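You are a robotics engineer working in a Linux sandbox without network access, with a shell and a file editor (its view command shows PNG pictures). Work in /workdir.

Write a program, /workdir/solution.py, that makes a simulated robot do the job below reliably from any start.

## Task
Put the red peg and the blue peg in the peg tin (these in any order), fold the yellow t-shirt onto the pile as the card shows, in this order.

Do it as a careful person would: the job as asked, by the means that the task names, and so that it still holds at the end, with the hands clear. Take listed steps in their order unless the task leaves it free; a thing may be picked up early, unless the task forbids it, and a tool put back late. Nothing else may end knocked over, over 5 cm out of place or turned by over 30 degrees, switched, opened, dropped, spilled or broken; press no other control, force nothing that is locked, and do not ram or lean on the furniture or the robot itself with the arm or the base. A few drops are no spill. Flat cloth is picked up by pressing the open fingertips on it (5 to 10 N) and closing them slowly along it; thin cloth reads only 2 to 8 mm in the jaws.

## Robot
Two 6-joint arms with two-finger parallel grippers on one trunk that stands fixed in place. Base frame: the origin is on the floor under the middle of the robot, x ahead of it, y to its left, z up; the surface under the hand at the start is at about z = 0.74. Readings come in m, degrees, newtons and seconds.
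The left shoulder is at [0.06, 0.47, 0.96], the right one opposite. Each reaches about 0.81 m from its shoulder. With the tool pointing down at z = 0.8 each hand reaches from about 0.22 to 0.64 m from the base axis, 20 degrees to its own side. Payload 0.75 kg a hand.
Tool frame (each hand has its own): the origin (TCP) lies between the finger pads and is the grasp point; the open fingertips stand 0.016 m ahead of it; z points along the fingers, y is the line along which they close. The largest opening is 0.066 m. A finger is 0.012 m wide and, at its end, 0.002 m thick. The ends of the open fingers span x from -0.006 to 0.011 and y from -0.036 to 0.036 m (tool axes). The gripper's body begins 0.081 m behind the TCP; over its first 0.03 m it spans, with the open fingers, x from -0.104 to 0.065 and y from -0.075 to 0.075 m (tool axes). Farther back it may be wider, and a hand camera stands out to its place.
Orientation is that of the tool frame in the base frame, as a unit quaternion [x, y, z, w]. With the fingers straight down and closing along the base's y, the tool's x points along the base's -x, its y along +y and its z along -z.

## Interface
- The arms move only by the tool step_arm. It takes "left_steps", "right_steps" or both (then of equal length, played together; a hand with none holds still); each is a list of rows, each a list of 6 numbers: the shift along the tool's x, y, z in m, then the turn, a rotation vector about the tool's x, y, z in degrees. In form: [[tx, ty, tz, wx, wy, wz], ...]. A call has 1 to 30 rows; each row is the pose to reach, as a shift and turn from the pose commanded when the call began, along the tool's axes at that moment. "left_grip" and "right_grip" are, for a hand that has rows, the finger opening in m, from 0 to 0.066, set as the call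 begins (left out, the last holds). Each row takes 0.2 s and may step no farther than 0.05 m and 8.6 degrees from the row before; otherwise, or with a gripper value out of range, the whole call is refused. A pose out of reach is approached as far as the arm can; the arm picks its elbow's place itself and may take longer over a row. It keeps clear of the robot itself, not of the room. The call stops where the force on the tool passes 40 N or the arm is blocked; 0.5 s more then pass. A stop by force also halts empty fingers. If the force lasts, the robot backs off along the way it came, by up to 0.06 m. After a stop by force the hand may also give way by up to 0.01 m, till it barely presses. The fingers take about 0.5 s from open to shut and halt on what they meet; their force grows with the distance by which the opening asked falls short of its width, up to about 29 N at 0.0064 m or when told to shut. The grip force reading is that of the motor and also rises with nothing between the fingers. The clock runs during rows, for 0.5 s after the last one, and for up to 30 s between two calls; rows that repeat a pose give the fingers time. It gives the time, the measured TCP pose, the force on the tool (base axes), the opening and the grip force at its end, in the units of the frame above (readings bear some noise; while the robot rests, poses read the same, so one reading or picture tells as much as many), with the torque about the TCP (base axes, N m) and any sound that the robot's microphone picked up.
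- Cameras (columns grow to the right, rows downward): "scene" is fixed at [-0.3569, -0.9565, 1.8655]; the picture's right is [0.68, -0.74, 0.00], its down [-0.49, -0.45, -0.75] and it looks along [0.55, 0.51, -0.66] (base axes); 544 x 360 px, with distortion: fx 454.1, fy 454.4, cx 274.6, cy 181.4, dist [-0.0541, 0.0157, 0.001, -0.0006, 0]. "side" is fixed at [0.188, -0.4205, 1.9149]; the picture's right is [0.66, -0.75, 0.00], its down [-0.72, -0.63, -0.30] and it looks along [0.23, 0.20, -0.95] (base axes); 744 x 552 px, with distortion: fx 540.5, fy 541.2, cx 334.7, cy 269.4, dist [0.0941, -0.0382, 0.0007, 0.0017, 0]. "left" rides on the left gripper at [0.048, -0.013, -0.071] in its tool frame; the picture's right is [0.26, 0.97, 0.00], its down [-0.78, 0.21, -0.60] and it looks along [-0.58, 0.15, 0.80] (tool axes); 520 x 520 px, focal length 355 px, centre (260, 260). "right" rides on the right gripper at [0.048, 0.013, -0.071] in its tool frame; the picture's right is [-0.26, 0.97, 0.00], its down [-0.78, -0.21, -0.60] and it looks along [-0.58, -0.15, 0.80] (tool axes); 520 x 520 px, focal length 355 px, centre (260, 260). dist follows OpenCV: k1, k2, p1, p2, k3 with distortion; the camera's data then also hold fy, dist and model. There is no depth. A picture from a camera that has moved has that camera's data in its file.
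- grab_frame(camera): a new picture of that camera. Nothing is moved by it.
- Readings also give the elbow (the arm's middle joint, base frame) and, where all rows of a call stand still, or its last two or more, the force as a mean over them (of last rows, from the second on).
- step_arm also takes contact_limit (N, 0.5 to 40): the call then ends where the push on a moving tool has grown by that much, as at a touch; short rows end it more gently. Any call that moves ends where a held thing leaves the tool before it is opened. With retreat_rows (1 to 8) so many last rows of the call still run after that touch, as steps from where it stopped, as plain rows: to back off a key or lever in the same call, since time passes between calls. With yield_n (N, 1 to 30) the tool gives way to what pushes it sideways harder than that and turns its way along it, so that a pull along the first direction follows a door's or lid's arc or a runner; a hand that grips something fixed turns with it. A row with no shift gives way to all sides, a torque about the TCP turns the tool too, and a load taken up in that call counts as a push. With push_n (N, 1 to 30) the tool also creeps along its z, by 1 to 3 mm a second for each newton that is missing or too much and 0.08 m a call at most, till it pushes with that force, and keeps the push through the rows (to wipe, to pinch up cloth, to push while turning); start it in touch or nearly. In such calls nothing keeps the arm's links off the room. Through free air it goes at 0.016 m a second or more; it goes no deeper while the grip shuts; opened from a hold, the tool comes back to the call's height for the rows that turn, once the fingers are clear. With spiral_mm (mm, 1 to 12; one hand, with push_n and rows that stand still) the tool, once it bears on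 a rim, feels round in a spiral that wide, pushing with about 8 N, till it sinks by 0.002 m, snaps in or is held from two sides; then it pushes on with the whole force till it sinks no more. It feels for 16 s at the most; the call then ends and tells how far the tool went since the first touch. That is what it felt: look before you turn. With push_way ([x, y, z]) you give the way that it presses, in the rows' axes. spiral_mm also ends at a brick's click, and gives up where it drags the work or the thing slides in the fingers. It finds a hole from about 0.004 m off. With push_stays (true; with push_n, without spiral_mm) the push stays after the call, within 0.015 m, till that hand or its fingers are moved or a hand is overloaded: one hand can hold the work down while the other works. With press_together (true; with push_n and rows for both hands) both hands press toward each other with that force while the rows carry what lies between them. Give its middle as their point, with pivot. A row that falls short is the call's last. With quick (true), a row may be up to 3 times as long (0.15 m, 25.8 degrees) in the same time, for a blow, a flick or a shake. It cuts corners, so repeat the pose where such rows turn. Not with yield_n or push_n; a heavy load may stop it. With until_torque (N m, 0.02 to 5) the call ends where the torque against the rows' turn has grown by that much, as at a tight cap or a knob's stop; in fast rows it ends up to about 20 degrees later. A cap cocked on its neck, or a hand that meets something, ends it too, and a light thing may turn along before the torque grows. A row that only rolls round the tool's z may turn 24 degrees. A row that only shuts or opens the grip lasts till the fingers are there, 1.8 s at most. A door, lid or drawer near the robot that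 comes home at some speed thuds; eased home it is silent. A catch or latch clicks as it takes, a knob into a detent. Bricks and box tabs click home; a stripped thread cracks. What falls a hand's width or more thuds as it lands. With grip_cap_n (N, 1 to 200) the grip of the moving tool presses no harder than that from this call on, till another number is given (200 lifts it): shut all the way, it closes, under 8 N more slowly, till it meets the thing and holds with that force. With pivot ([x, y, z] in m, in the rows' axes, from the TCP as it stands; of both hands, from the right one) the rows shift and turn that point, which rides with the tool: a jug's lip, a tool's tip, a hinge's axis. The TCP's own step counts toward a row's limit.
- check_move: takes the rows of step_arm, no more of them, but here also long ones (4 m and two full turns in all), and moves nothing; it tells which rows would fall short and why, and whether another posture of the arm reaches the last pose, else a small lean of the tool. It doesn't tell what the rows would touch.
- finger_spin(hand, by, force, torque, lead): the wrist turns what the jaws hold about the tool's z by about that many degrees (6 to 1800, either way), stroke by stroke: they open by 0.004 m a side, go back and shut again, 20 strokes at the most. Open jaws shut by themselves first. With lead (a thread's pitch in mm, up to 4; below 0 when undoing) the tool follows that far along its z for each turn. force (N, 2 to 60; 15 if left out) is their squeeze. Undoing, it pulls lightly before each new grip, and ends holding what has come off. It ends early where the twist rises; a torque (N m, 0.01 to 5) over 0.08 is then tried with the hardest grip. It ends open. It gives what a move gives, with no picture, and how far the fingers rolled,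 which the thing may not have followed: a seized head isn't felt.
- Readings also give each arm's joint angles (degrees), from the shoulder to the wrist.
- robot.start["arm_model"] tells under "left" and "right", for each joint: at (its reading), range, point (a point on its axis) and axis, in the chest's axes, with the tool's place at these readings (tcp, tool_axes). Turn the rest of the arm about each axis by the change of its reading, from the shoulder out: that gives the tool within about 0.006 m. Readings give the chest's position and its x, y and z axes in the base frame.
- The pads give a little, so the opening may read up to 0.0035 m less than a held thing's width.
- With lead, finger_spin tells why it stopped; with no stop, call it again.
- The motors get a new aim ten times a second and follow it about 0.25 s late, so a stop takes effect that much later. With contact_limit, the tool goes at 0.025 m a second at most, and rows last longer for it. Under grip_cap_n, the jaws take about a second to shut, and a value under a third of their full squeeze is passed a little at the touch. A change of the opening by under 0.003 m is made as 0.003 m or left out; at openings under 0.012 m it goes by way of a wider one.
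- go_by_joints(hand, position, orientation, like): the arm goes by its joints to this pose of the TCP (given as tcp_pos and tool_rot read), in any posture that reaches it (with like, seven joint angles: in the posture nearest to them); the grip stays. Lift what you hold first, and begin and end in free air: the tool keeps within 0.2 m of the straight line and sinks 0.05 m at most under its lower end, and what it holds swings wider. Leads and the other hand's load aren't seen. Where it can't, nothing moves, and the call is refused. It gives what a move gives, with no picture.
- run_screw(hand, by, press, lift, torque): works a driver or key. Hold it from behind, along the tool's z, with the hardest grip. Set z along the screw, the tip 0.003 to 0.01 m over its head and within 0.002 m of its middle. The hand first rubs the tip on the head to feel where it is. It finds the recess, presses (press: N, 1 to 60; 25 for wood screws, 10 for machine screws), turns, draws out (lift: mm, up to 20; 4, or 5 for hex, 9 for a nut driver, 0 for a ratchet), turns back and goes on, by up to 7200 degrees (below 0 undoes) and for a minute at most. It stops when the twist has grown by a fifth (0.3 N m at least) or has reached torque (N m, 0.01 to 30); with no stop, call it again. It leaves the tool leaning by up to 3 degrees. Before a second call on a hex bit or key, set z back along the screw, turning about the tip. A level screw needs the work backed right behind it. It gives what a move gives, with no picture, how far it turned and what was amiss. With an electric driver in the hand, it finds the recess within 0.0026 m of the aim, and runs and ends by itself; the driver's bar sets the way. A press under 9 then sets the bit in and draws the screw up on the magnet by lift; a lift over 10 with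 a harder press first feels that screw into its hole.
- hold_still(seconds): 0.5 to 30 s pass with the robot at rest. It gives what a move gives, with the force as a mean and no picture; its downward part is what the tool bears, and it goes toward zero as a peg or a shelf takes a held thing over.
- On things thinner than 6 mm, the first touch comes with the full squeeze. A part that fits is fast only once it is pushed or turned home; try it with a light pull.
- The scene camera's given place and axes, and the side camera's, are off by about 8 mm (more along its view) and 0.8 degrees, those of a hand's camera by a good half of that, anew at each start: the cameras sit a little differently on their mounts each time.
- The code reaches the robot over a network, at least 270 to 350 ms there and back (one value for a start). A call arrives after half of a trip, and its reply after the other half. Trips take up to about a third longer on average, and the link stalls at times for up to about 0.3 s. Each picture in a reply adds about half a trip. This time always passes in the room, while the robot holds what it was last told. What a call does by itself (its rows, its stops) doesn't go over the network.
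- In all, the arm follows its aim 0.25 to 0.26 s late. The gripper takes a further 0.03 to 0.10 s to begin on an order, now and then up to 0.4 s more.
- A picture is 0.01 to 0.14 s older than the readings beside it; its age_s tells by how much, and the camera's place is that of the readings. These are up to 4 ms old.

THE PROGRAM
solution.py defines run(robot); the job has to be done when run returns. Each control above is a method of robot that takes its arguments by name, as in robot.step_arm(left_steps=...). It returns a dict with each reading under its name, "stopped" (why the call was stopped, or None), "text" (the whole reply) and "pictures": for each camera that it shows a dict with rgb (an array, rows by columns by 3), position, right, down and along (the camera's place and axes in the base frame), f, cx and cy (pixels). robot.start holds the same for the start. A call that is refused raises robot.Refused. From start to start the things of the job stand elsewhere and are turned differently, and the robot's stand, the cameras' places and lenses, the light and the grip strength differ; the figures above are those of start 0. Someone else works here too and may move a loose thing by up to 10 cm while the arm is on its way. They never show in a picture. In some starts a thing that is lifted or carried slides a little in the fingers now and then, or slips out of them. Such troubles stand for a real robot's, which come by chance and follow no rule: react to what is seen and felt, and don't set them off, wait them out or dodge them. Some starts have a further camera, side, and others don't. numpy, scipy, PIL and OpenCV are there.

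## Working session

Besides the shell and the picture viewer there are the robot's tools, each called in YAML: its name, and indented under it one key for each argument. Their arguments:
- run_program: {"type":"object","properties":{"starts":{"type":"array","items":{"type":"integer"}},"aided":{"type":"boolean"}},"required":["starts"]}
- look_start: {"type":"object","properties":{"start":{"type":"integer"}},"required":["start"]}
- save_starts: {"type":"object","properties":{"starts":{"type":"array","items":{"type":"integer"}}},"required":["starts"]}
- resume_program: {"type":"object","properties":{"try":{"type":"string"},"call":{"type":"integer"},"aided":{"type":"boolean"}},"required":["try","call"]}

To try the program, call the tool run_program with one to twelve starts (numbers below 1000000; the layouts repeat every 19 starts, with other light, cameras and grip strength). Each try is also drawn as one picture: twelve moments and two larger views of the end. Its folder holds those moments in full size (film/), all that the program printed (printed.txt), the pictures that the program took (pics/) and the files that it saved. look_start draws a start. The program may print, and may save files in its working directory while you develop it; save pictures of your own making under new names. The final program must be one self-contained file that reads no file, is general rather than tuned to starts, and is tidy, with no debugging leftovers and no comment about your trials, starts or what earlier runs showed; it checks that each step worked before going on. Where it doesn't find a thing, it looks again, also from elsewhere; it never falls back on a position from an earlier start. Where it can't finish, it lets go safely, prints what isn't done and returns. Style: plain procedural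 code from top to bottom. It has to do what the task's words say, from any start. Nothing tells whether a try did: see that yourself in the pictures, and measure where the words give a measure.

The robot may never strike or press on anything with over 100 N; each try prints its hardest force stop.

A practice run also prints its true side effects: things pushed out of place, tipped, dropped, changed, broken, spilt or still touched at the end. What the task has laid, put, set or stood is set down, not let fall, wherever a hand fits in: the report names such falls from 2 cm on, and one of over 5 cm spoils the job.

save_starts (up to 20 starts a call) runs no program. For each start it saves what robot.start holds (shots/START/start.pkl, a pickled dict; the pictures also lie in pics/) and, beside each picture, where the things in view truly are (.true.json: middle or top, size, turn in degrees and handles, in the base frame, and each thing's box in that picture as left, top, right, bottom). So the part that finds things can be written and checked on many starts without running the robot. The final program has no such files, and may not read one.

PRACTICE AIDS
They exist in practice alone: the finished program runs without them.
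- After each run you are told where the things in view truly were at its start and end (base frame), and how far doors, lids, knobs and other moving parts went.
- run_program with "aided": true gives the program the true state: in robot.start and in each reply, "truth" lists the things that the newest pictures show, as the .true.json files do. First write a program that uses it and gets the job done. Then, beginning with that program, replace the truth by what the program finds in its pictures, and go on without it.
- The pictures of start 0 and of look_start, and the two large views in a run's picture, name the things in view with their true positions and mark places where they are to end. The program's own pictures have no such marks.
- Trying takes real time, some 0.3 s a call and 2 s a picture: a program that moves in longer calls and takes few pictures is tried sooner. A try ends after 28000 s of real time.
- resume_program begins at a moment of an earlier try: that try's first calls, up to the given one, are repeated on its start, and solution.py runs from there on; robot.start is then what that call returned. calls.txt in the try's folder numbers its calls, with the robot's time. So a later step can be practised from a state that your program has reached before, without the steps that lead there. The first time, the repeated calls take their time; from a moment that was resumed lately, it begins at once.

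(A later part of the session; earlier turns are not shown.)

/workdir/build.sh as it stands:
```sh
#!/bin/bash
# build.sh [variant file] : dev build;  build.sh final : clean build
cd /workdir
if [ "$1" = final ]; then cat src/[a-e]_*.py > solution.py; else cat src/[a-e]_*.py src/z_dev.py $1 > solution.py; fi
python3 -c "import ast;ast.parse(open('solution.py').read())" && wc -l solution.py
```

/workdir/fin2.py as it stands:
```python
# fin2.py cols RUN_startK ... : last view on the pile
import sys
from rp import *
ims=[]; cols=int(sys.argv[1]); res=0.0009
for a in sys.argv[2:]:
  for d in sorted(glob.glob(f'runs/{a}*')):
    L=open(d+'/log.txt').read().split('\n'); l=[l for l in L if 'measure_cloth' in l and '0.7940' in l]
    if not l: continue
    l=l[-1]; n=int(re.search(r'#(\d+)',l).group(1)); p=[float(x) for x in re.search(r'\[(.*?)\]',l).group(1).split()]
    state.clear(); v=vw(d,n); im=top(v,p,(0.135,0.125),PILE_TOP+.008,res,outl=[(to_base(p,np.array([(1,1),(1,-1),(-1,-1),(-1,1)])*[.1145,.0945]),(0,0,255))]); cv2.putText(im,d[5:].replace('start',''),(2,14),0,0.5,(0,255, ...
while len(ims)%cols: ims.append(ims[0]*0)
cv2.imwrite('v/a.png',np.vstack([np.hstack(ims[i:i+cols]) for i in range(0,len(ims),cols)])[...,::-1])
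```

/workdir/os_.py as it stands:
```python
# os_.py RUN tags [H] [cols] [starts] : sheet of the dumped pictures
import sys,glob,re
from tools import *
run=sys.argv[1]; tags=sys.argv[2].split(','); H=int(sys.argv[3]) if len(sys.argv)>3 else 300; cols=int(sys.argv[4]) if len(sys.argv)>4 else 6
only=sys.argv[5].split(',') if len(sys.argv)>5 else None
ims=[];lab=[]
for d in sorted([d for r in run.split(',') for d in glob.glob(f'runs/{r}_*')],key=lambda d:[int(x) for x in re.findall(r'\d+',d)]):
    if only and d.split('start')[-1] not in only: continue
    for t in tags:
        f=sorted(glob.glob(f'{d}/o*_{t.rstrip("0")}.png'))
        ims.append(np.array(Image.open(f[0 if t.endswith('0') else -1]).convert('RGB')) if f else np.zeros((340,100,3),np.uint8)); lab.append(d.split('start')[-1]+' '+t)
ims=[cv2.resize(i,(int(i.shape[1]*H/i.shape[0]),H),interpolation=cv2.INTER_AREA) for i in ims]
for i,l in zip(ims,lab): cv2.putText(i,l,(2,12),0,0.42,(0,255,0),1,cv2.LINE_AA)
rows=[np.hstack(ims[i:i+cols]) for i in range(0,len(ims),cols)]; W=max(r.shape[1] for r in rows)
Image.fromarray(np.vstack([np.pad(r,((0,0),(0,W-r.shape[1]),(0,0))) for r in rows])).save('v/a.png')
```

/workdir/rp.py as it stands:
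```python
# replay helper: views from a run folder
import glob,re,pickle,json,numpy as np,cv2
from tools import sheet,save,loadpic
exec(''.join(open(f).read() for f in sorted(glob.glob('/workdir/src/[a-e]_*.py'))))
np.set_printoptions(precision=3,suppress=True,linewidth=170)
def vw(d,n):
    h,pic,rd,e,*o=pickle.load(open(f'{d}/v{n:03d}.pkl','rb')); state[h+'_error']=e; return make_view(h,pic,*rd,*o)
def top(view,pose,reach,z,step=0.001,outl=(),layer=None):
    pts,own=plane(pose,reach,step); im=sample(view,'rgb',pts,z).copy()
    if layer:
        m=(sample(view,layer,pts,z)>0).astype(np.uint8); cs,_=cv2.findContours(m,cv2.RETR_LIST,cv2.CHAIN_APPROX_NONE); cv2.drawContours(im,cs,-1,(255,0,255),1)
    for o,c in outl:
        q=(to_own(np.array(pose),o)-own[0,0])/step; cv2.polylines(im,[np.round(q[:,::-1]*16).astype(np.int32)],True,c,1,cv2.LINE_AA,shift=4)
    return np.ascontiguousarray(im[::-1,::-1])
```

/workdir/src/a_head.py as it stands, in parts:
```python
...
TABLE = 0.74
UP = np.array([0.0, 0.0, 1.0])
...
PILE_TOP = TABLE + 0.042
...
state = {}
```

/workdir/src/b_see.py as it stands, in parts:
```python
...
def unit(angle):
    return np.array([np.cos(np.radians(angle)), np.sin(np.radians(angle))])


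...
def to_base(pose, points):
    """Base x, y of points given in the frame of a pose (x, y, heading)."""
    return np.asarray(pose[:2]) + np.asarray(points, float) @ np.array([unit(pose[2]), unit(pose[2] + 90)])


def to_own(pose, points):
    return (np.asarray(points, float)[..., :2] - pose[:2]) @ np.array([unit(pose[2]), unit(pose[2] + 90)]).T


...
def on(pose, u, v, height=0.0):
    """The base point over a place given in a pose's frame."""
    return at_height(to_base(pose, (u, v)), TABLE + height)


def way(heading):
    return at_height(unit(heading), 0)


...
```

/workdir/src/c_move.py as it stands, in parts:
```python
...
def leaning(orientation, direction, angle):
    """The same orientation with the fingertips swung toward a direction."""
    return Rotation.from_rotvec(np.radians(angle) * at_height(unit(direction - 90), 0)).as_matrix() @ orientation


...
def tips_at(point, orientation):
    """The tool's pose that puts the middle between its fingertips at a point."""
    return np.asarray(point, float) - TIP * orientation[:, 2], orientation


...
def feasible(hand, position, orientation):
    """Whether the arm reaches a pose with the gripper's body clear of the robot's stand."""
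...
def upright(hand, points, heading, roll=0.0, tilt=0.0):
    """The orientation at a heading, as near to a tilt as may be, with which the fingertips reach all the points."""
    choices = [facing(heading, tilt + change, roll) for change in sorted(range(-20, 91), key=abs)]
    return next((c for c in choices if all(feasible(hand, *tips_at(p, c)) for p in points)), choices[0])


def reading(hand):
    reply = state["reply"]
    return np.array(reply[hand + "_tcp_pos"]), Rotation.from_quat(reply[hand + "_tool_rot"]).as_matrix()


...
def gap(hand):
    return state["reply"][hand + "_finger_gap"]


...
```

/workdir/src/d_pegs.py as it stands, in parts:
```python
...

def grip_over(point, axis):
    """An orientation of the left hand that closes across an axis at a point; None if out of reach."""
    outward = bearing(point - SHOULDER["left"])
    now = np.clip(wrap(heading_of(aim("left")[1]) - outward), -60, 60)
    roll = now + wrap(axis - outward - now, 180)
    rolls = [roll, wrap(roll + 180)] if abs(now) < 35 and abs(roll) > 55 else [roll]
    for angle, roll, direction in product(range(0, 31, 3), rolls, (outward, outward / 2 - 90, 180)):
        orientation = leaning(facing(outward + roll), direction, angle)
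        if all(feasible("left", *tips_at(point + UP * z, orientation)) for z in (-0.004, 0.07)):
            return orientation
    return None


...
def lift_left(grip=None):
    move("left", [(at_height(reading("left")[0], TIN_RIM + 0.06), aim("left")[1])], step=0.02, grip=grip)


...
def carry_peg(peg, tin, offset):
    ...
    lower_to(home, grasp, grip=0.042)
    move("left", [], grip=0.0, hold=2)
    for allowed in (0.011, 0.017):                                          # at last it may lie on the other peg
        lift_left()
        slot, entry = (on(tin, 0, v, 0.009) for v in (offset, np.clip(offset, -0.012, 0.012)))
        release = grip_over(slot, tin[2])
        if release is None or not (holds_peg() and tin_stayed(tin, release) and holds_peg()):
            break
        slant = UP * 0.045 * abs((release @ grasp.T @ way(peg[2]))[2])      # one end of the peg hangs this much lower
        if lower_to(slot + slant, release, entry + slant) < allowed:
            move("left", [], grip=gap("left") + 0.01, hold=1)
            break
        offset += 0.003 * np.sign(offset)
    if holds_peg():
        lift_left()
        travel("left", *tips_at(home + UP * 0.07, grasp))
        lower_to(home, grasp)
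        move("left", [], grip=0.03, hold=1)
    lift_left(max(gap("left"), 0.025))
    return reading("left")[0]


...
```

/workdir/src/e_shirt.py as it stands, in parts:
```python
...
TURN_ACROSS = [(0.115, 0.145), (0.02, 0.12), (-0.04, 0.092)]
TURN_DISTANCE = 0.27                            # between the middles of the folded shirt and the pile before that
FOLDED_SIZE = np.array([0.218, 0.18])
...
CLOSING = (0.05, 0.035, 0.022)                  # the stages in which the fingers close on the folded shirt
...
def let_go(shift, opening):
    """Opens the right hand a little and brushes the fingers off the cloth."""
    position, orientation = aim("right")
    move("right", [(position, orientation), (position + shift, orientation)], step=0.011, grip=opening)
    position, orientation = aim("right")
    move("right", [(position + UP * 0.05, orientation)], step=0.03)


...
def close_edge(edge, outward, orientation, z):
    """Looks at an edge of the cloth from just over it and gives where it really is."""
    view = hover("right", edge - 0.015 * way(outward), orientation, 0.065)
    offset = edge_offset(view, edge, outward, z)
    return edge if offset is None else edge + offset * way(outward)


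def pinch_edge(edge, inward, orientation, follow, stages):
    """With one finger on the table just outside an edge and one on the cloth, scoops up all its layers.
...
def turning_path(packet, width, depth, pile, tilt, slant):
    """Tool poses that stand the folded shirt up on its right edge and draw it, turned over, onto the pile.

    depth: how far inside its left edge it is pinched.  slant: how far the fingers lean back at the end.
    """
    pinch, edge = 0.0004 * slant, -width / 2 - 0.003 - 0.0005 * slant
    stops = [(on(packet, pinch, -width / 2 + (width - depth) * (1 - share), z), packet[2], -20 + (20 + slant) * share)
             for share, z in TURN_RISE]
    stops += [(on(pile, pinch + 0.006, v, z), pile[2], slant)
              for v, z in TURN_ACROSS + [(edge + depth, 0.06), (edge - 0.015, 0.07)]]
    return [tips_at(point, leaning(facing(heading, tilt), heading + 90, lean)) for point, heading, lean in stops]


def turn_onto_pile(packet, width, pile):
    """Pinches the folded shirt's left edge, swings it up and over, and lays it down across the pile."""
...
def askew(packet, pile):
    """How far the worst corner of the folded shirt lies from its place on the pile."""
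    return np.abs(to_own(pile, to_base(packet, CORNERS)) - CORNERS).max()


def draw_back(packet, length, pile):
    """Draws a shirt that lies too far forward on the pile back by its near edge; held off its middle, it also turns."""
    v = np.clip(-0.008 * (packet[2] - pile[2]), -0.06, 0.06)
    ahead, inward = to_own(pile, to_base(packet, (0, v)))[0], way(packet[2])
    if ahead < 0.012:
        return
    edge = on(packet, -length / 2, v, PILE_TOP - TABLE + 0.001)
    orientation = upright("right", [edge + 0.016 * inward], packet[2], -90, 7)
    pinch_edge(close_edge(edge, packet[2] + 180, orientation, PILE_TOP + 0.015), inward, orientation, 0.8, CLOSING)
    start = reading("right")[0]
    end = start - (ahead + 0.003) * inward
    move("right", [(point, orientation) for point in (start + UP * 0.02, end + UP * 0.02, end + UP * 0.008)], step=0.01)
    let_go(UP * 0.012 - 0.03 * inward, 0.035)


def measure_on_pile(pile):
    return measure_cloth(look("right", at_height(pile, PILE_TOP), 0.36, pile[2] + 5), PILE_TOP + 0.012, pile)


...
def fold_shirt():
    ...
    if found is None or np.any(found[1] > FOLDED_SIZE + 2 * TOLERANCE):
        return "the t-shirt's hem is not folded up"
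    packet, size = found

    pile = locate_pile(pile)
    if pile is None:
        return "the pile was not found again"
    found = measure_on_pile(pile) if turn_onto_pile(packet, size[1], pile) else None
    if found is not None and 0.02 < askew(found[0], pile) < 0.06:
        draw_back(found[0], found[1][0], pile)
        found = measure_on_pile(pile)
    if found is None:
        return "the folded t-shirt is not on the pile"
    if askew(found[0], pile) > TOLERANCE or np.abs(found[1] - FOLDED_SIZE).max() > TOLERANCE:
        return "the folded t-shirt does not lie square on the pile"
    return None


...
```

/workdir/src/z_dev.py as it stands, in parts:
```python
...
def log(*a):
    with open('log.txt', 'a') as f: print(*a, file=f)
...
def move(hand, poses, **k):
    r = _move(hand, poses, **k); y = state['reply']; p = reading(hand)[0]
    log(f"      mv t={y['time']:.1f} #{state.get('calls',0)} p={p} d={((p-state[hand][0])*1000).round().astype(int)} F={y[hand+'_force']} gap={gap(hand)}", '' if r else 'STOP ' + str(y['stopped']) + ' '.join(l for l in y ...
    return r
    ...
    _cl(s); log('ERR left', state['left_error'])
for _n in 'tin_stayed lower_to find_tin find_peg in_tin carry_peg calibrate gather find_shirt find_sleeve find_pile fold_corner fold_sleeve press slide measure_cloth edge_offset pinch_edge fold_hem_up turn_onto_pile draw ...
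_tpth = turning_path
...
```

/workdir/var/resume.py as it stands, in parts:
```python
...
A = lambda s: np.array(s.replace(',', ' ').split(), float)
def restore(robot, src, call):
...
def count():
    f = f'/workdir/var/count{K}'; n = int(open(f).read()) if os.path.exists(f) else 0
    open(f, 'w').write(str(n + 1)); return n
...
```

View /workdir/v/a.png

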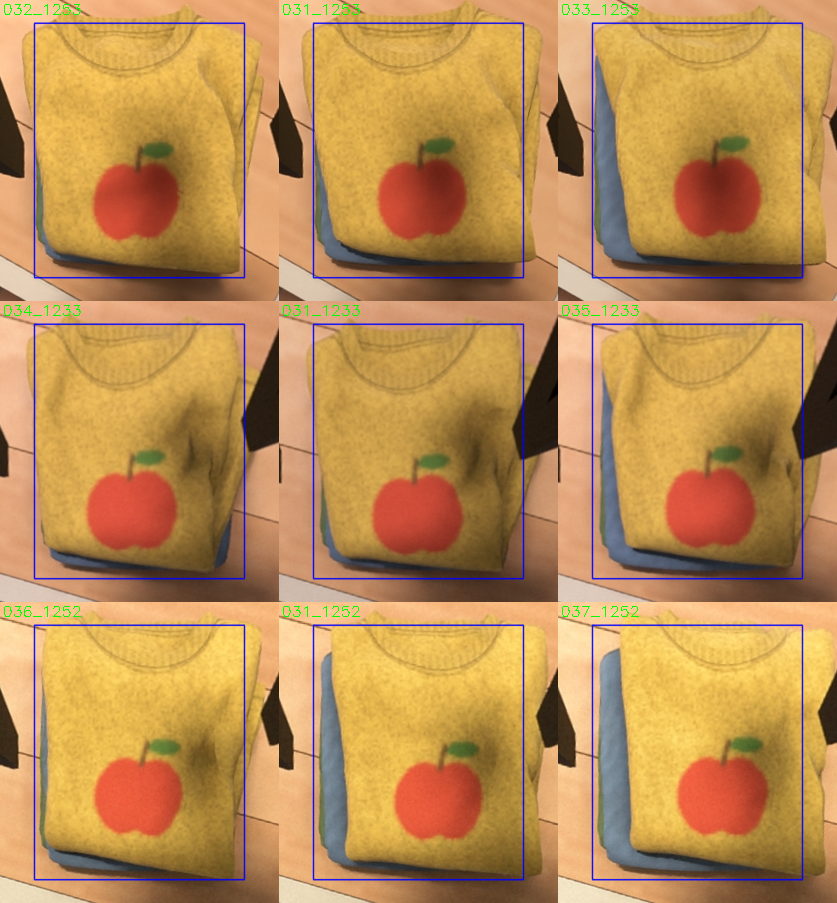

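```bash
cd /workdir; python3 - <<'E'
p='src/e_shirt.py'; s=open(p).read()
old=s[s.index("def draw_back("):s.index("def measure_on_pile")]
new='''def straighten(packet, size, pile):
    """Pinches the shirt's near or left edge and draws it out to the pile's; held off its middle, the shirt also turns."""
    aside = np.clip(0.008 * (packet[2] - pile[2]), -0.06, 0.06)
    short, outward = max((-to_own(pile, to_base(packet, aside * unit(side + 90))) @ unit(side), side) for side in (180, 90))
    if short < 0.012:
        return
    edge = on(packet, *(unit(outward) * size / 2 + aside * unit(outward + 90)), PILE_TOP - TABLE + 0.001)
    heading = packet[2] + outward - 180
    inward = way(heading)
    orientation = upright("right", [edge + 0.016 * inward], heading, -90, 7)
    pinch_edge(close_edge(edge, heading + 180, orientation, PILE_TOP + 0.015), inward, orientation, 0.8, CLOSING)
    start = reading("right")[0]
    end = start - (short + 0.003) * inward
    move("right", [(point, orientation) for point in (start + UP * 0.02, end + UP * 0.02, end + UP * 0.008)], step=0.01)
    let_go(UP * 0.012 - 0.03 * inward, 0.035)


'''
s=s.replace(old,new).replace("draw_back(found[0], found[1][0], pile)","straighten(found[0], found[1], pile)")
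s=s.replace('''    pinch, edge = 0.0004 * slant, -width / 2 - 0.003 - 0.0005 * slant
''','''    nearer = max(TURN_DISTANCE - to_own(pile, packet)[1], 0)                # a shirt that starts nearer lands farther over
    pinch, edge = 0.0004 * slant, -width / 2 - 0.0005 * slant + min(0.4 * nearer, 0.007)
''')
open(p,'w').write(s)
p='src/z_dev.py'; s=open(p).read()
s=s.replace("draw_back askew","straighten askew")
open(p,'w').write(s)
p='src/d_pegs.py'; s=open(p).read()
s=s.replace('''        slant = UP * 0.045''','''        leant = leaning(release, tin[2] + 90 * np.sign(offset), 12)          # keeps the outer finger off the wall
        if reaches(slot, leant):
            release = leant
        slant = UP * 0.045''')
s=s.replace('''        if all(feasible("left", *tips_at(point + UP * z, orientation)) for z in (-0.004, 0.07)):
''','''        if reaches(point, orientation):
''')
s=s.replace('''def grip_over(point, axis):''','''def reaches(point, orientation):
    return all(feasible("left", *tips_at(point + UP * z, orientation)) for z in (-0.004, 0.07))


def grip_over(point, axis):''')
s=s.replace('''grip=gap("left") + 0.01, hold=1)''','''grip=gap("left") + 0.008, hold=1)''').replace('''lift_left(max(gap("left"), 0.025))''','''lift_left(max(gap("left"), 0.022))''')
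open(p,'w').write(s)
E
cat > var/turn.py <<'E'
AT = {1233: 177, 1234: 179, 1252: 187, 1253: 171, 1229: 182, 1220: 180}
def run(robot):
    L = restore(robot, '031', AT[K]); n = count()
    pile = A(re.findall(r'find_pile\(view\) -> \[(.*?)\]', L)[-1])
    packet, size = map(A, re.findall(r'measure_cloth\(view,0.7520.*-> \(\[(.*?)\],\[(.*?)\]', L)[-1])
    turn_onto_pile(packet, size[1], np.array([*to_base(pile, (0, -0.022)), pile[2]]))
    found = measure_on_pile(pile); askew(found[0], pile)
    straighten(found[0], found[1], pile)
    found = measure_on_pile(pile); askew(found[0], pile)
E
rm -f var/count*; ./build.sh "var/resume.py var/turn.py"
```

```text
1193 solution.py
```

resume_program:
  try: "runs/031_start1253"
  call: 171

```text
start 1253: the program ran to its end; ended at 306 s after 16 calls; force stops 0; side effects: none; picture: runs/038_start1253/film.png
truly, at the start (base frame, m): red peg middle [0.46, 0.207, 0.748], turned 180.0 degrees; wash tin top [0.545, 0.07, 0.744], turned -90.0 degrees; blue peg middle [0.437, 0.078, 0.748], turned 42.0 degrees; yellow t-shirt middle [0.581, -0.279, 0.742], its own corners (two of the hem, then the upper outer ends) [[0.359, -0.458, 0.742], [0.341, -0.125, 0.742], [0.683, -0.021, 0.743], [0.709, -0.525, 0.743]], the middle of its top edge [0.784, -0.269, 0.742], 100% lying open; peg tin middle [0.545, 0.07, 0.757], turned -90.0 degrees
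truly, at the end (base frame, m): red peg middle [0.525, 0.065, 0.752], turned -89.0 degrees; wash tin top [0.537, 0.074, 0.744], turned -87.0 degrees; blue peg middle [0.552, 0.071, 0.752], turned 87.0 degrees; yellow t-shirt middle [0.52, -0.692, 0.793], its own corners (two of the hem, then the upper outer ends) [[0.595, -0.681, 0.791], [0.594, -0.682, 0.794], [0.564, -0.634, 0.79], [0.584, -0.674, 0.797]], the middle of its top edge [0.617, -0.626, 0.781], 29% lying open; folded blue t-shirt middle [0.509, -0.669, 0.771], turned -61.0 degrees; folded green t-shirt middle [0.515, -0.665, 0.75], turned -64.0 degrees
```

resume_program:
  try: "runs/031_start1233"
  call: 177

```text
start 1233: the program ran to its end; ended at 329 s after 28 calls; force stops 0; side effects: none; picture: runs/039_start1233/film.png
truly, at the start (base frame, m): red peg middle [0.328, 0.06, 0.748], turned -82.0 degrees; wash tin top [0.495, 0.12, 0.744], turned -90.0 degrees; blue peg middle [0.392, 0.129, 0.748], turned 123.0 degrees; yellow t-shirt middle [0.531, -0.23, 0.742], its own corners (two of the hem, then the upper outer ends) [[0.309, -0.408, 0.742], [0.291, -0.076, 0.742], [0.633, 0.028, 0.743], [0.659, -0.476, 0.743]], the middle of its top edge [0.734, -0.219, 0.742], 100% lying open; peg tin middle [0.495, 0.12, 0.757], turned -90.0 degrees
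truly, at the end (base frame, m): red peg middle [0.506, 0.123, 0.752], turned -90.0 degrees; wash tin top [0.484, 0.121, 0.744], turned -88.0 degrees; blue peg middle [0.475, 0.128, 0.752], turned 89.0 degrees; yellow t-shirt middle [0.459, -0.627, 0.795], its own corners (two of the hem, then the upper outer ends) [[0.548, -0.649, 0.793], [0.555, -0.635, 0.798], [0.48, -0.561, 0.783], [0.508, -0.636, 0.806]], the middle of its top edge [0.554, -0.571, 0.783], 27% lying open; folded blue t-shirt middle [0.455, -0.607, 0.771], turned -76.0 degrees; folded green t-shirt middle [0.465, -0.594, 0.75], turned -78.0 degrees
```

resume_program:
  try: "runs/031_start1252"
  call: 187

```text
start 1252: the program ran to its end; ended at 353 s after 28 calls; force stops 0; side effects: none; picture: runs/040_start1252/film.png
truly, at the start (base frame, m): red peg middle [0.328, 0.06, 0.748], turned -82.0 degrees; wash tin top [0.495, 0.12, 0.744], turned -90.0 degrees; blue peg middle [0.392, 0.129, 0.748], turned 123.0 degrees; yellow t-shirt middle [0.531, -0.229, 0.742], its own corners (two of the hem, then the upper outer ends) [[0.309, -0.408, 0.742], [0.291, -0.075, 0.742], [0.633, 0.029, 0.743], [0.659, -0.475, 0.743]], the middle of its top edge [0.734, -0.219, 0.742], 100% lying open; peg tin middle [0.495, 0.12, 0.757], turned -90.0 degrees
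truly, at the end (base frame, m): red peg middle [0.489, 0.127, 0.752], turned -87.0 degrees; wash tin top [0.494, 0.125, 0.744], turned -93.0 degrees; blue peg middle [0.484, 0.132, 0.768], turned 87.0 degrees; yellow t-shirt middle [0.461, -0.631, 0.794], its own corners (two of the hem, then the upper outer ends) [[0.534, -0.66, 0.79], [0.544, -0.643, 0.792], [0.517, -0.588, 0.792], [0.522, -0.65, 0.806]], the middle of its top edge [0.567, -0.58, 0.781], 28% lying open; folded blue t-shirt middle [0.455, -0.606, 0.771], turned -76.0 degrees; folded green t-shirt middle [0.465, -0.594, 0.75], turned -78.0 degrees
```

```bash
cd /workdir; grep -H -E "askew|FINAL|STOP" runs/03[8-9]*/log.txt runs/040*/log.txt | cut -c6-160; python3 os_.py 038,039,040 final0,final 330 6
```

```text
038_start1253/log.txt:FINAL [10. -8.] -2.5 [222. 208.] 0.785
038_start1253/log.txt:304.1 #14 askew([ 0.526 -0.674 26.524],[ 0.513 -0.671 29.024]) -> 0.0140
038_start1253/log.txt:FINAL [ 9. -9.] -2.0 [221. 206.] 0.877
038_start1253/log.txt:305.8 #16 askew([ 0.525 -0.674 27.024],[ 0.513 -0.671 29.024]) -> 0.0128
039_start1233/log.txt:FINAL [  7. -15.] 2.0 [210. 177.] 0.762
039_start1233/log.txt:308.3 #14 askew([ 0.466 -0.626 16.888],[ 0.456 -0.613 14.888]) -> 0.0186
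039_start1233/log.txt:FINAL [ 6. -9.] 3.5 [205. 184.] 0.821
039_start1233/log.txt:328.6 #28 askew([ 0.464 -0.621 18.388],[ 0.456 -0.613 14.888]) -> 0.0163
040_start1252/log.txt:FINAL [  5. -26.] 1.0 [221. 176.] 0.911
040_start1252/log.txt:331.4 #14 askew([ 0.469 -0.639 15.962],[ 0.457 -0.615 14.962]) -> 0.0281
040_start1252/log.txt:FINAL [  8. -16.] 1.0 [217. 189.] 0.851
040_start1252/log.txt:352.1 #28 askew([ 0.469 -0.628 15.962],[ 0.457 -0.615 14.962]) -> 0.0176
```

View /workdir/v/a.png

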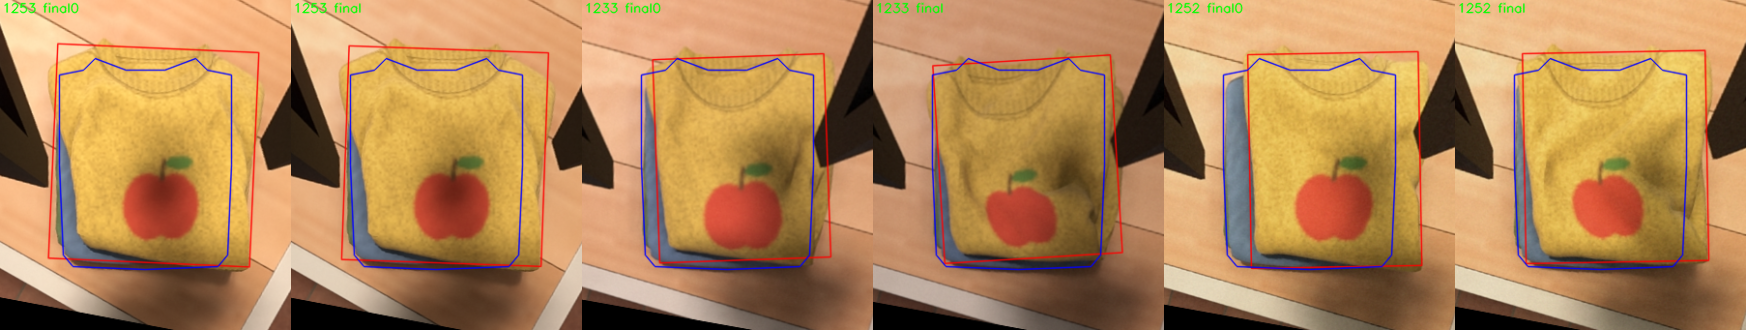

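```bash
cd /workdir; ls runs/031_start1252 | tr '\n' ' ' | cut -c1-600; echo; cat runs/031_start1252/printed.txt | head -5; python3 - <<'E'
import re,numpy as np
from rp import *
true={1217:(0.393,-0.515),1218:(0.379,-0.637),1220:(0.448,-0.641),1223:(0.446,-0.647),1226:(0.481,-0.613),1229:(0.48,-0.703),1230:(0.411,-0.657),1232:(0.473,-0.632),1233:(0.455,-0.606),1234:(0.508,-0.669),1252:(0.455,-0.606),1253:(0.509,-0.669)}
hem={1217:(0.25,-0.142),1218:(0.25,-0.242),1220:(.25,-.242),1223:(.25,-.242),1226:(.25,-.192),1229:(.25,-.292),1230:(.25,-.242),1232:(.25,-.242),1233:(.3,-.242),1234:(.35,-.292),1252:(.3,-.2415),1253:(.35,-.2915)}
A=lambda s:np.array(s.split(),float)
for k in true:
    L=open(f'runs/031_start{k}/log.txt').read()
    ps=[A(x) for x in re.findall(r'find_pile\(view\) -> \[(.*?)\]',L)]
    es=[A(x) for x in re.findall(r'ERR right \[(.*?)\]',L)]
    sh=[A(x) for x in re.findall(r'calibrate.*-> \[(.*?)\]',L)]
    T=np.array([*true[k],ps[-1][2]])
    print(k,'err',es[0].round(1),es[-1].round(1),'shirt',((sh[-1][:2]-hem[k])*1000).round(),round(sh[-1][2]-3.1,1),'pile',[(to_own(T,p)*1000).round().astype(int).tolist() for p in ps], re.search(r'FINAL \[.*?\]',L).group(0))
E
```

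```text
calls.txt film film.png log.txt o01_slR.png o02_half.png o03_slL.png o04_strip.png o05_packet.png o06_packet.png o07_packet.png o08_packet.png o09_final.png o10_final.png pics printed.txt solution.py v003.pkl v005.pkl v007.pkl v009.pkl v012.pkl v014.pkl v016.pkl v018.pkl v020.pkl v022.pkl v031.pkl v040.pkl v042.pkl v044.pkl v053.pkl v061.pkl v070.pkl v073.pkl v075.pkl v077.pkl v079.pkl v081.pkl v083.pkl v085.pkl v095.pkl v106.pkl v117.pkl v119.pkl v130.pkl v141.pkl v143.pkl v159.pkl v165.pkl v175.pkl v185.pkl v187.pkl v189.pkl v201.pkl v203.pkl 

Done.
1217 err [-2.1  4.5 -2.2] [-1.9  3.5 -1.7] shirt [-2. -3.] -0.2 pile [[4, 5], [-1, 8], [-1, 7]] FINAL [-8.  9.]
1218 err [-0.3 -1.6  0.5] [-0.  -1.5  0.4] shirt [5. 3.] -0.6 pile [[1, -5], [0, -4], [0, -4]] FINAL [ 1. -0.]
1220 err [-1.  -2.5  1. ] [-0.5 -2.5  1.1] shirt [5. 4.] -0.6 pile [[1, -7], [2, -6], [2, -6]] FINAL [ 7. -3.]
1223 err [ 0.8  0.8 -2.1] [ 0.8  0.8 -2.4] shirt [3. 1.] -0.2 pile [[-1, -3], [-1, 0], [0, 1]] FINAL [1. 7.]
1226 err [-1.2 -1.5  2.6] [-0.9 -1.4  2.2] shirt [8. 2.] -0.7 pile [[1, -5], [2, -3], [2, -3]] FINAL [ 5. -0.]
1229 err [-0.4 -0.7 -3.8] [-0.4 -0.8 -3.8] shirt [4. 2.] -0.5 pile [[-3, -4], [-1, -2], [-1, -2]] FINAL [ 7. -1.]
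1230 err [-0.2  0.4  0.8] [-0.4  0.2  0.8] shirt [ 4. -1.] -0.1 pile [[2, -4], [2, -1], [2, -1]] FINAL [4. 2.]
1232 err [-1.1  1.   5.4] [-1.   1.3  5.1] shirt [ 2. -1.] -0.2 pile [[-1, -1], [0, -1], [0, -1]] FINAL [ 1. -5.]
1233 err [-2.3 -4.  -1.7] [-0.8 -4.  -2.5] shirt [4. 4.] -0.5 pile [[-5, -9], [-2, -7], [-1, -7]] FINAL [4. 0.]
1234 err [-3.8 -4.2  1. ] [-3.8 -4.5  1.3] shirt [12.  1.] -0.5 pile [[0, -6], [4, -3], [3, -4]] FINAL [  3. -22.]
1252 err [-1.7 -3.9 -3.1] [-1.8 -4.  -3.3] shirt [8. 9.] -1.5 pile [[-4, -9], [0, -9], [0, -9]] FINAL [  6. -19.]
1253 err [-3.2 -3.5 -0.8] [-3.7 -4.7 -0.1] shirt [10.  1.] -0.1 pile [[1, -4], [3, -4], [3, -4]] FINAL [12. -4.]
```

```bash
cd /workdir; cat > t36.py <<'E'
import sys
from rp import *
rows=[]
A=lambda s:np.array(s.split(),float)
for d in sorted(d for r in sys.argv[1].split(',') for d in glob.glob(f'runs/{r}_start*')):
    L=open(d+'/log.txt').read(); k=int(d.split('start')[1])
    m=re.search(r'FINAL \[(.*?)\] (\S+) \[(.*?)\] (\S+)',L)
    if not m: continue
    L=L[:m.end()]
    P=A(re.findall(r'find_pile\(view\) -> \[(.*?)\]',L)[-1])
    pk,sz=map(A,re.findall(r'measure_cloth\(view,0.7520.*-> \(\[(.*?)\],\[(.*?)\]',L)[-1])
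    E=A(re.findall(r'ERR right \[(.*?)\]',L)[-1]) if 'ERR right' in L else None
    if E is None: continue
    F=A(m.group(1)); S=A(m.group(3)); o=to_own(P,pk)*1000
    ls=L.split('\n'); i=[j for j,l in enumerate(ls) if 'pinch_edge' in l][-1]; hp=A(re.search(r'p=\[(.*?)\]',ls[i-1]).group(1))
    j=next(j for j in range(i+1,len(ls)) if ' mv ' in ls[j]); he=A(re.search(r'p=\[(.*?)\]',ls[j]).group(1))
    rows.append((k%19,int(d[5:8]),k,*E,P[2],o[0],min(270-o[1],18),pk[2]-P[2],sz[0]*1000,to_own(pk,hp)[0]*1000,to_own(P,he)[0]*1000,F[0],F[1],float(m.group(2))))
names='lay run k pitch side roll pyaw pku nearer pkyaw len pinchu endu Fu Fv Fyaw'.split()
R=np.array(rows); print(len(R))
for t in (-3,-2,-1):
    print(names[t],'mean',R[:,t].mean().round(1),'sd',R[:,t].std().round(1),{n:float(round(np.corrcoef(R[:,i],R[:,t])[0,1],2)) for i,n in enumerate(names) if 2<i<13})
    sel=[]
    for _ in range(4):
        best=None
        for i in range(3,13):
            if i in sel: continue
            X=np.c_[R[:,sel+[i]],np.ones(len(R))]; c=np.linalg.lstsq(X,R[:,t],rcond=None)[0]; H=np.diag(X@np.linalg.pinv(X)); e=np.sqrt(np.mean(((R[:,t]-X@c)/(1-H))**2))
            if best is None or e<best[0]: best=(e,i,c)
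        sel.append(best[1]); print('   ',[names[i] for i in sel],best[2].round(2),'loo',best[0].round(2))
E
python3 t36.py 025,026,027,031
```

```text
48
Fu mean 1.8 sd 7.6 {'pitch': -0.29, 'side': -0.77, 'roll': 0.15, 'pyaw': 0.45, 'pku': 0.57, 'nearer': 0.62, 'pkyaw': -0.4, 'len': -0.11, 'pinchu': -0.12, 'endu': 0.25}
    ['side'] [-2.24  0.89] loo 5.1
    ['side', 'pyaw'] [-2.03  0.11  0.18] loo 4.92
    ['side', 'pyaw', 'pkyaw'] [-2.39  0.13  0.83  0.33] loo 4.85
    ['side', 'pyaw', 'pkyaw', 'len'] [-2.43  0.13  0.94 -0.11 26.22] loo 4.87
Fv mean -2.2 sd 6.5 {'pitch': 0.04, 'side': 0.55, 'roll': -0.18, 'pyaw': -0.35, 'pku': -0.52, 'nearer': -0.51, 'pkyaw': 0.41, 'len': 0.31, 'pinchu': 0.16, 'endu': -0.05}
    ['side'] [ 1.36 -1.68] loo 5.66
    ['side', 'len'] [  1.34   0.23 -54.94] loo 5.48
    ['side', 'len', 'pyaw'] [  1.18   0.23  -0.08 -54.76] loo 5.42
    ['side', 'len', 'pyaw', 'pitch'] [  1.25   0.2   -0.09  -0.39 -48.04] loo 5.48
Fyaw mean -0.7 sd 3.9 {'pitch': 0.33, 'side': 0.34, 'roll': -0.06, 'pyaw': -0.08, 'pku': -0.2, 'nearer': -0.25, 'pkyaw': 0.1, 'len': -0.06, 'pinchu': -0.39, 'endu': -0.39}
    ['pinchu'] [-0.29  1.94] loo 3.79
    ['pinchu', 'side'] [-0.32  0.6   2.52] loo 3.54
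    ['pinchu', 'side', 'pitch'] [-0.32  0.48  0.5   2.68] loo 3.51
    ['pinchu', 'side', 'pitch', 'roll'] [-0.33  0.46  0.52 -0.15  2.75] loo 3.54
```

```bash
cd /workdir; cat >> t36.py <<'E'
print(*names[3:])
for l in sorted(set(R[:,0]),key=lambda l:R[R[:,0]==l,4].mean()):
    r=R[R[:,0]==l]; print(int(l),len(r),r[:,3:].mean(0).round(1),'sd err',r[:,3:6].std(0).round(1))
E
python3 t36.py 025,026,027,031 | tail -20
```

```text
pitch side roll pyaw pku nearer pkyaw len pinchu endu Fu Fv Fyaw
17 4 [ -1.4  -4.2  -3.1  15.1  19.1  12.8  -2.9 235.2  10.   11.2   8.8  -6.8  -3.2] sd err [0.5 0.3 0.4]
18 5 [ -4.   -4.2   0.9  29.1  77.9  18.   -3.3 226.2   5.8   9.7  13.2  -9.   -3.5] sd err [0.3 0.3 0.5]
11 1 [ -1.7  -3.2   5.7  -7.9  -3.4   6.   -1.3 231.   10.    9.2   6.   -4.   -3.5] sd err [0. 0. 0.]
4 3 [ -0.3  -2.5   0.9  -8.1   1.2   2.9  -1.  231.   10.4   8.7   3.3  -4.7  -2.8] sd err [0.2 0.1 0.2]
10 2 [ -0.9  -1.5   2.   13.7  -0.5   1.3  -0.9 234.   10.5   9.2   0.   -1.   -3. ] sd err [0.  0.1 0.2]
2 3 [ -0.3  -1.4   0.2  -2.5  -0.4   4.4   0.5 236.   14.7  11.2   2.7  -2.3   0.7] sd err [0.3 0.1 0.3]
9 2 [ -0.8  -0.9   5.1   3.6  -2.   -0.7   0.3 229.    2.1   4.6   6.   -1.    0.5] sd err [0.5 0.  0.1]
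0 3 [  1.8  -0.8   0.8 -13.3   2.5   4.3   0.8 224.   11.1   8.8   0.7   0.    0.5] sd err [0.1 0.1 0.3]
13 2 [ -0.6  -0.6  -3.7  20.4   1.3   2.7  -2.1 233.5   7.7   9.7   3.    0.    0.5] sd err [0.3 0.2 0.1]
5 4 [  2.6   0.1   0.9  19.7  29.5  13.5  -0.3 219.2   8.9  10.8   1.   -6.2   0.6] sd err [0.4 0.1 0.4]
14 1 [ -0.4   0.2   0.8  10.7  -1.9  -0.    1.  235.   10.7  12.8   4.    2.   -3. ] sd err [0. 0. 0.]
7 3 [  0.5   1.   -1.6  15.1  -1.   -1.3   0.1 232.    9.9  10.3  -3.   -1.3   1.7] sd err [0.2 0.3 0.5]
3 2 [  2.3   1.1   0.7  28.7  28.9   8.2   0.5 227.    4.    9.9   5.   -8.    2.2] sd err [0.1 0.1 0.2]
16 1 [ -1.    1.3   5.1  -2.5  -0.2  -5.3  -0.7 231.   11.1  10.4   1.   -5.   -2.5] sd err [0. 0. 0.]
8 2 [  2.    1.5   1.4 -25.4   4.5   2.2  -0.6 219.5   6.    5.3  -4.   -2.    0. ] sd err [0.4 0.1 0.5]
12 2 [ -0.9   1.6  -4.4   2.8  -1.   -2.9   0.7 233.    6.2   7.4   0.5   5.5   0. ] sd err [0.1 0.1 0.1]
6 2 [ -0.2   2.6   1.6   5.5  -2.7  -1.    1.1 229.5  11.    4.    1.5   2.   -0.2] sd err [0.2 0.1 0.4]
15 1 [ -3.4   3.2   1.6  22.   -2.9  -3.    2.1 241.   12.2  16.1  -8.    6.    0.5] sd err [0. 0. 0.]
1 5 [ -1.4   4.1  -1.8  -4.9  -2.2  -1.2   1.  234.2  11.8   8.2 -11.4   5.    0.6] sd err [0.3 0.4 0.4]
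```

```bash
cd /workdir; python3 - <<'E'
p='src/e_shirt.py'; s=open(p).read()
old=s[s.index("def straighten("):s.index("def measure_on_pile")]
new='''def draw_back(packet, length, pile):
    """Draws a shirt that lies too far forward on the pile back by its near edge; held off its middle, it also turns."""
    v = np.clip(-0.008 * (packet[2] - pile[2]), -0.06, 0.06)
    ahead, inward = to_own(pile, to_base(packet, (0, v)))[0], way(packet[2])
    if ahead < 0.012:
        return
    edge = on(packet, -length / 2, v, PILE_TOP - TABLE + 0.001)
    orientation = upright("right", [edge + 0.016 * inward], packet[2], -90, 7)
    pinch_edge(close_edge(edge, packet[2] + 180, orientation, PILE_TOP + 0.015), inward, orientation, 0.8, CLOSING)
    start = reading("right")[0]
    end = start - (ahead + 0.003) * inward
    move("right", [(point, orientation) for point in (start + UP * 0.02, end + UP * 0.02, end + UP * 0.008)], step=0.01)
    let_go(UP * 0.012 - 0.03 * inward, 0.035)


'''
s=s.replace(old,new).replace("straighten(found[0], found[1], pile)","draw_back(found[0], found[1][0], pile)")
old=s[s.index("    nearer = max("):s.index("    stops = [(on(packet, pinch")]
s=s.replace(old,'''    pinch, edge = 0.0004 * slant, -width / 2 - 0.0005 * slant
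    du, dv = LAYING_OFFSET + LAYING_DRIFT * state["right_error"][1]
''')
s=s.replace("(on(pile, pinch + 0.006, v, z), pile[2], slant)","(on(pile, pinch + du, v + dv, z), pile[2], slant)")
s=s.replace('''TURN_DISTANCE = 0.27 ''','''LAYING_OFFSET = np.array([0.006, 0.0])          # the hand aims this far off its mark on the pile,
LAYING_DRIFT = np.array([0.002, -0.0014])       # and this much more for each degree that its wrist is off sideways
TURN_DISTANCE = 0.27 ''')
s=s.replace("0.02 < askew(found[0], pile) < 0.06","0.022 < askew(found[0], pile) < 0.06")
open(p,'w').write(s)
p='src/z_dev.py'; s=open(p).read()
s=s.replace("straighten askew","draw_back askew")
open(p,'w').write(s)
E
./build.sh
python3 -c "
for k in range(1235,1300): print(k,k%19,end='; ')"
```

```text
1159 solution.py
1235 0; 1236 1; 1237 2; 1238 3; 1239 4; 1240 5; 1241 6; 1242 7; 1243 8; 1244 9; 1245 10; 1246 11; 1247 12; 1248 13; 1249 14; 1250 15; 1251 16; 1252 17; 1253 18; 1254 0; 1255 1; 1256 2; 1257 3; 1258 4; 1259 5; 1260 6; 1261 7; 1262 8; 1263 9; 1264 10; 1265 11; 1266 12; 1267 13; 1268 14; 1269 15; 1270 16; 1271 17; 1272 18; 1273 0; 1274 1; 1275 2; 1276 3; 1277 4; 1278 5; 1279 6; 1280 7; 1281 8; 1282 9; 1283 10; 1284 11; 1285 12; 1286 13; 1287 14; 1288 15; 1289 16; 1290 17; 1291 18; 1292 0; 1293 1; 1294 2; 1295 3; 1296 4; 1297 5; 1298 6; 1299 7; 
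```

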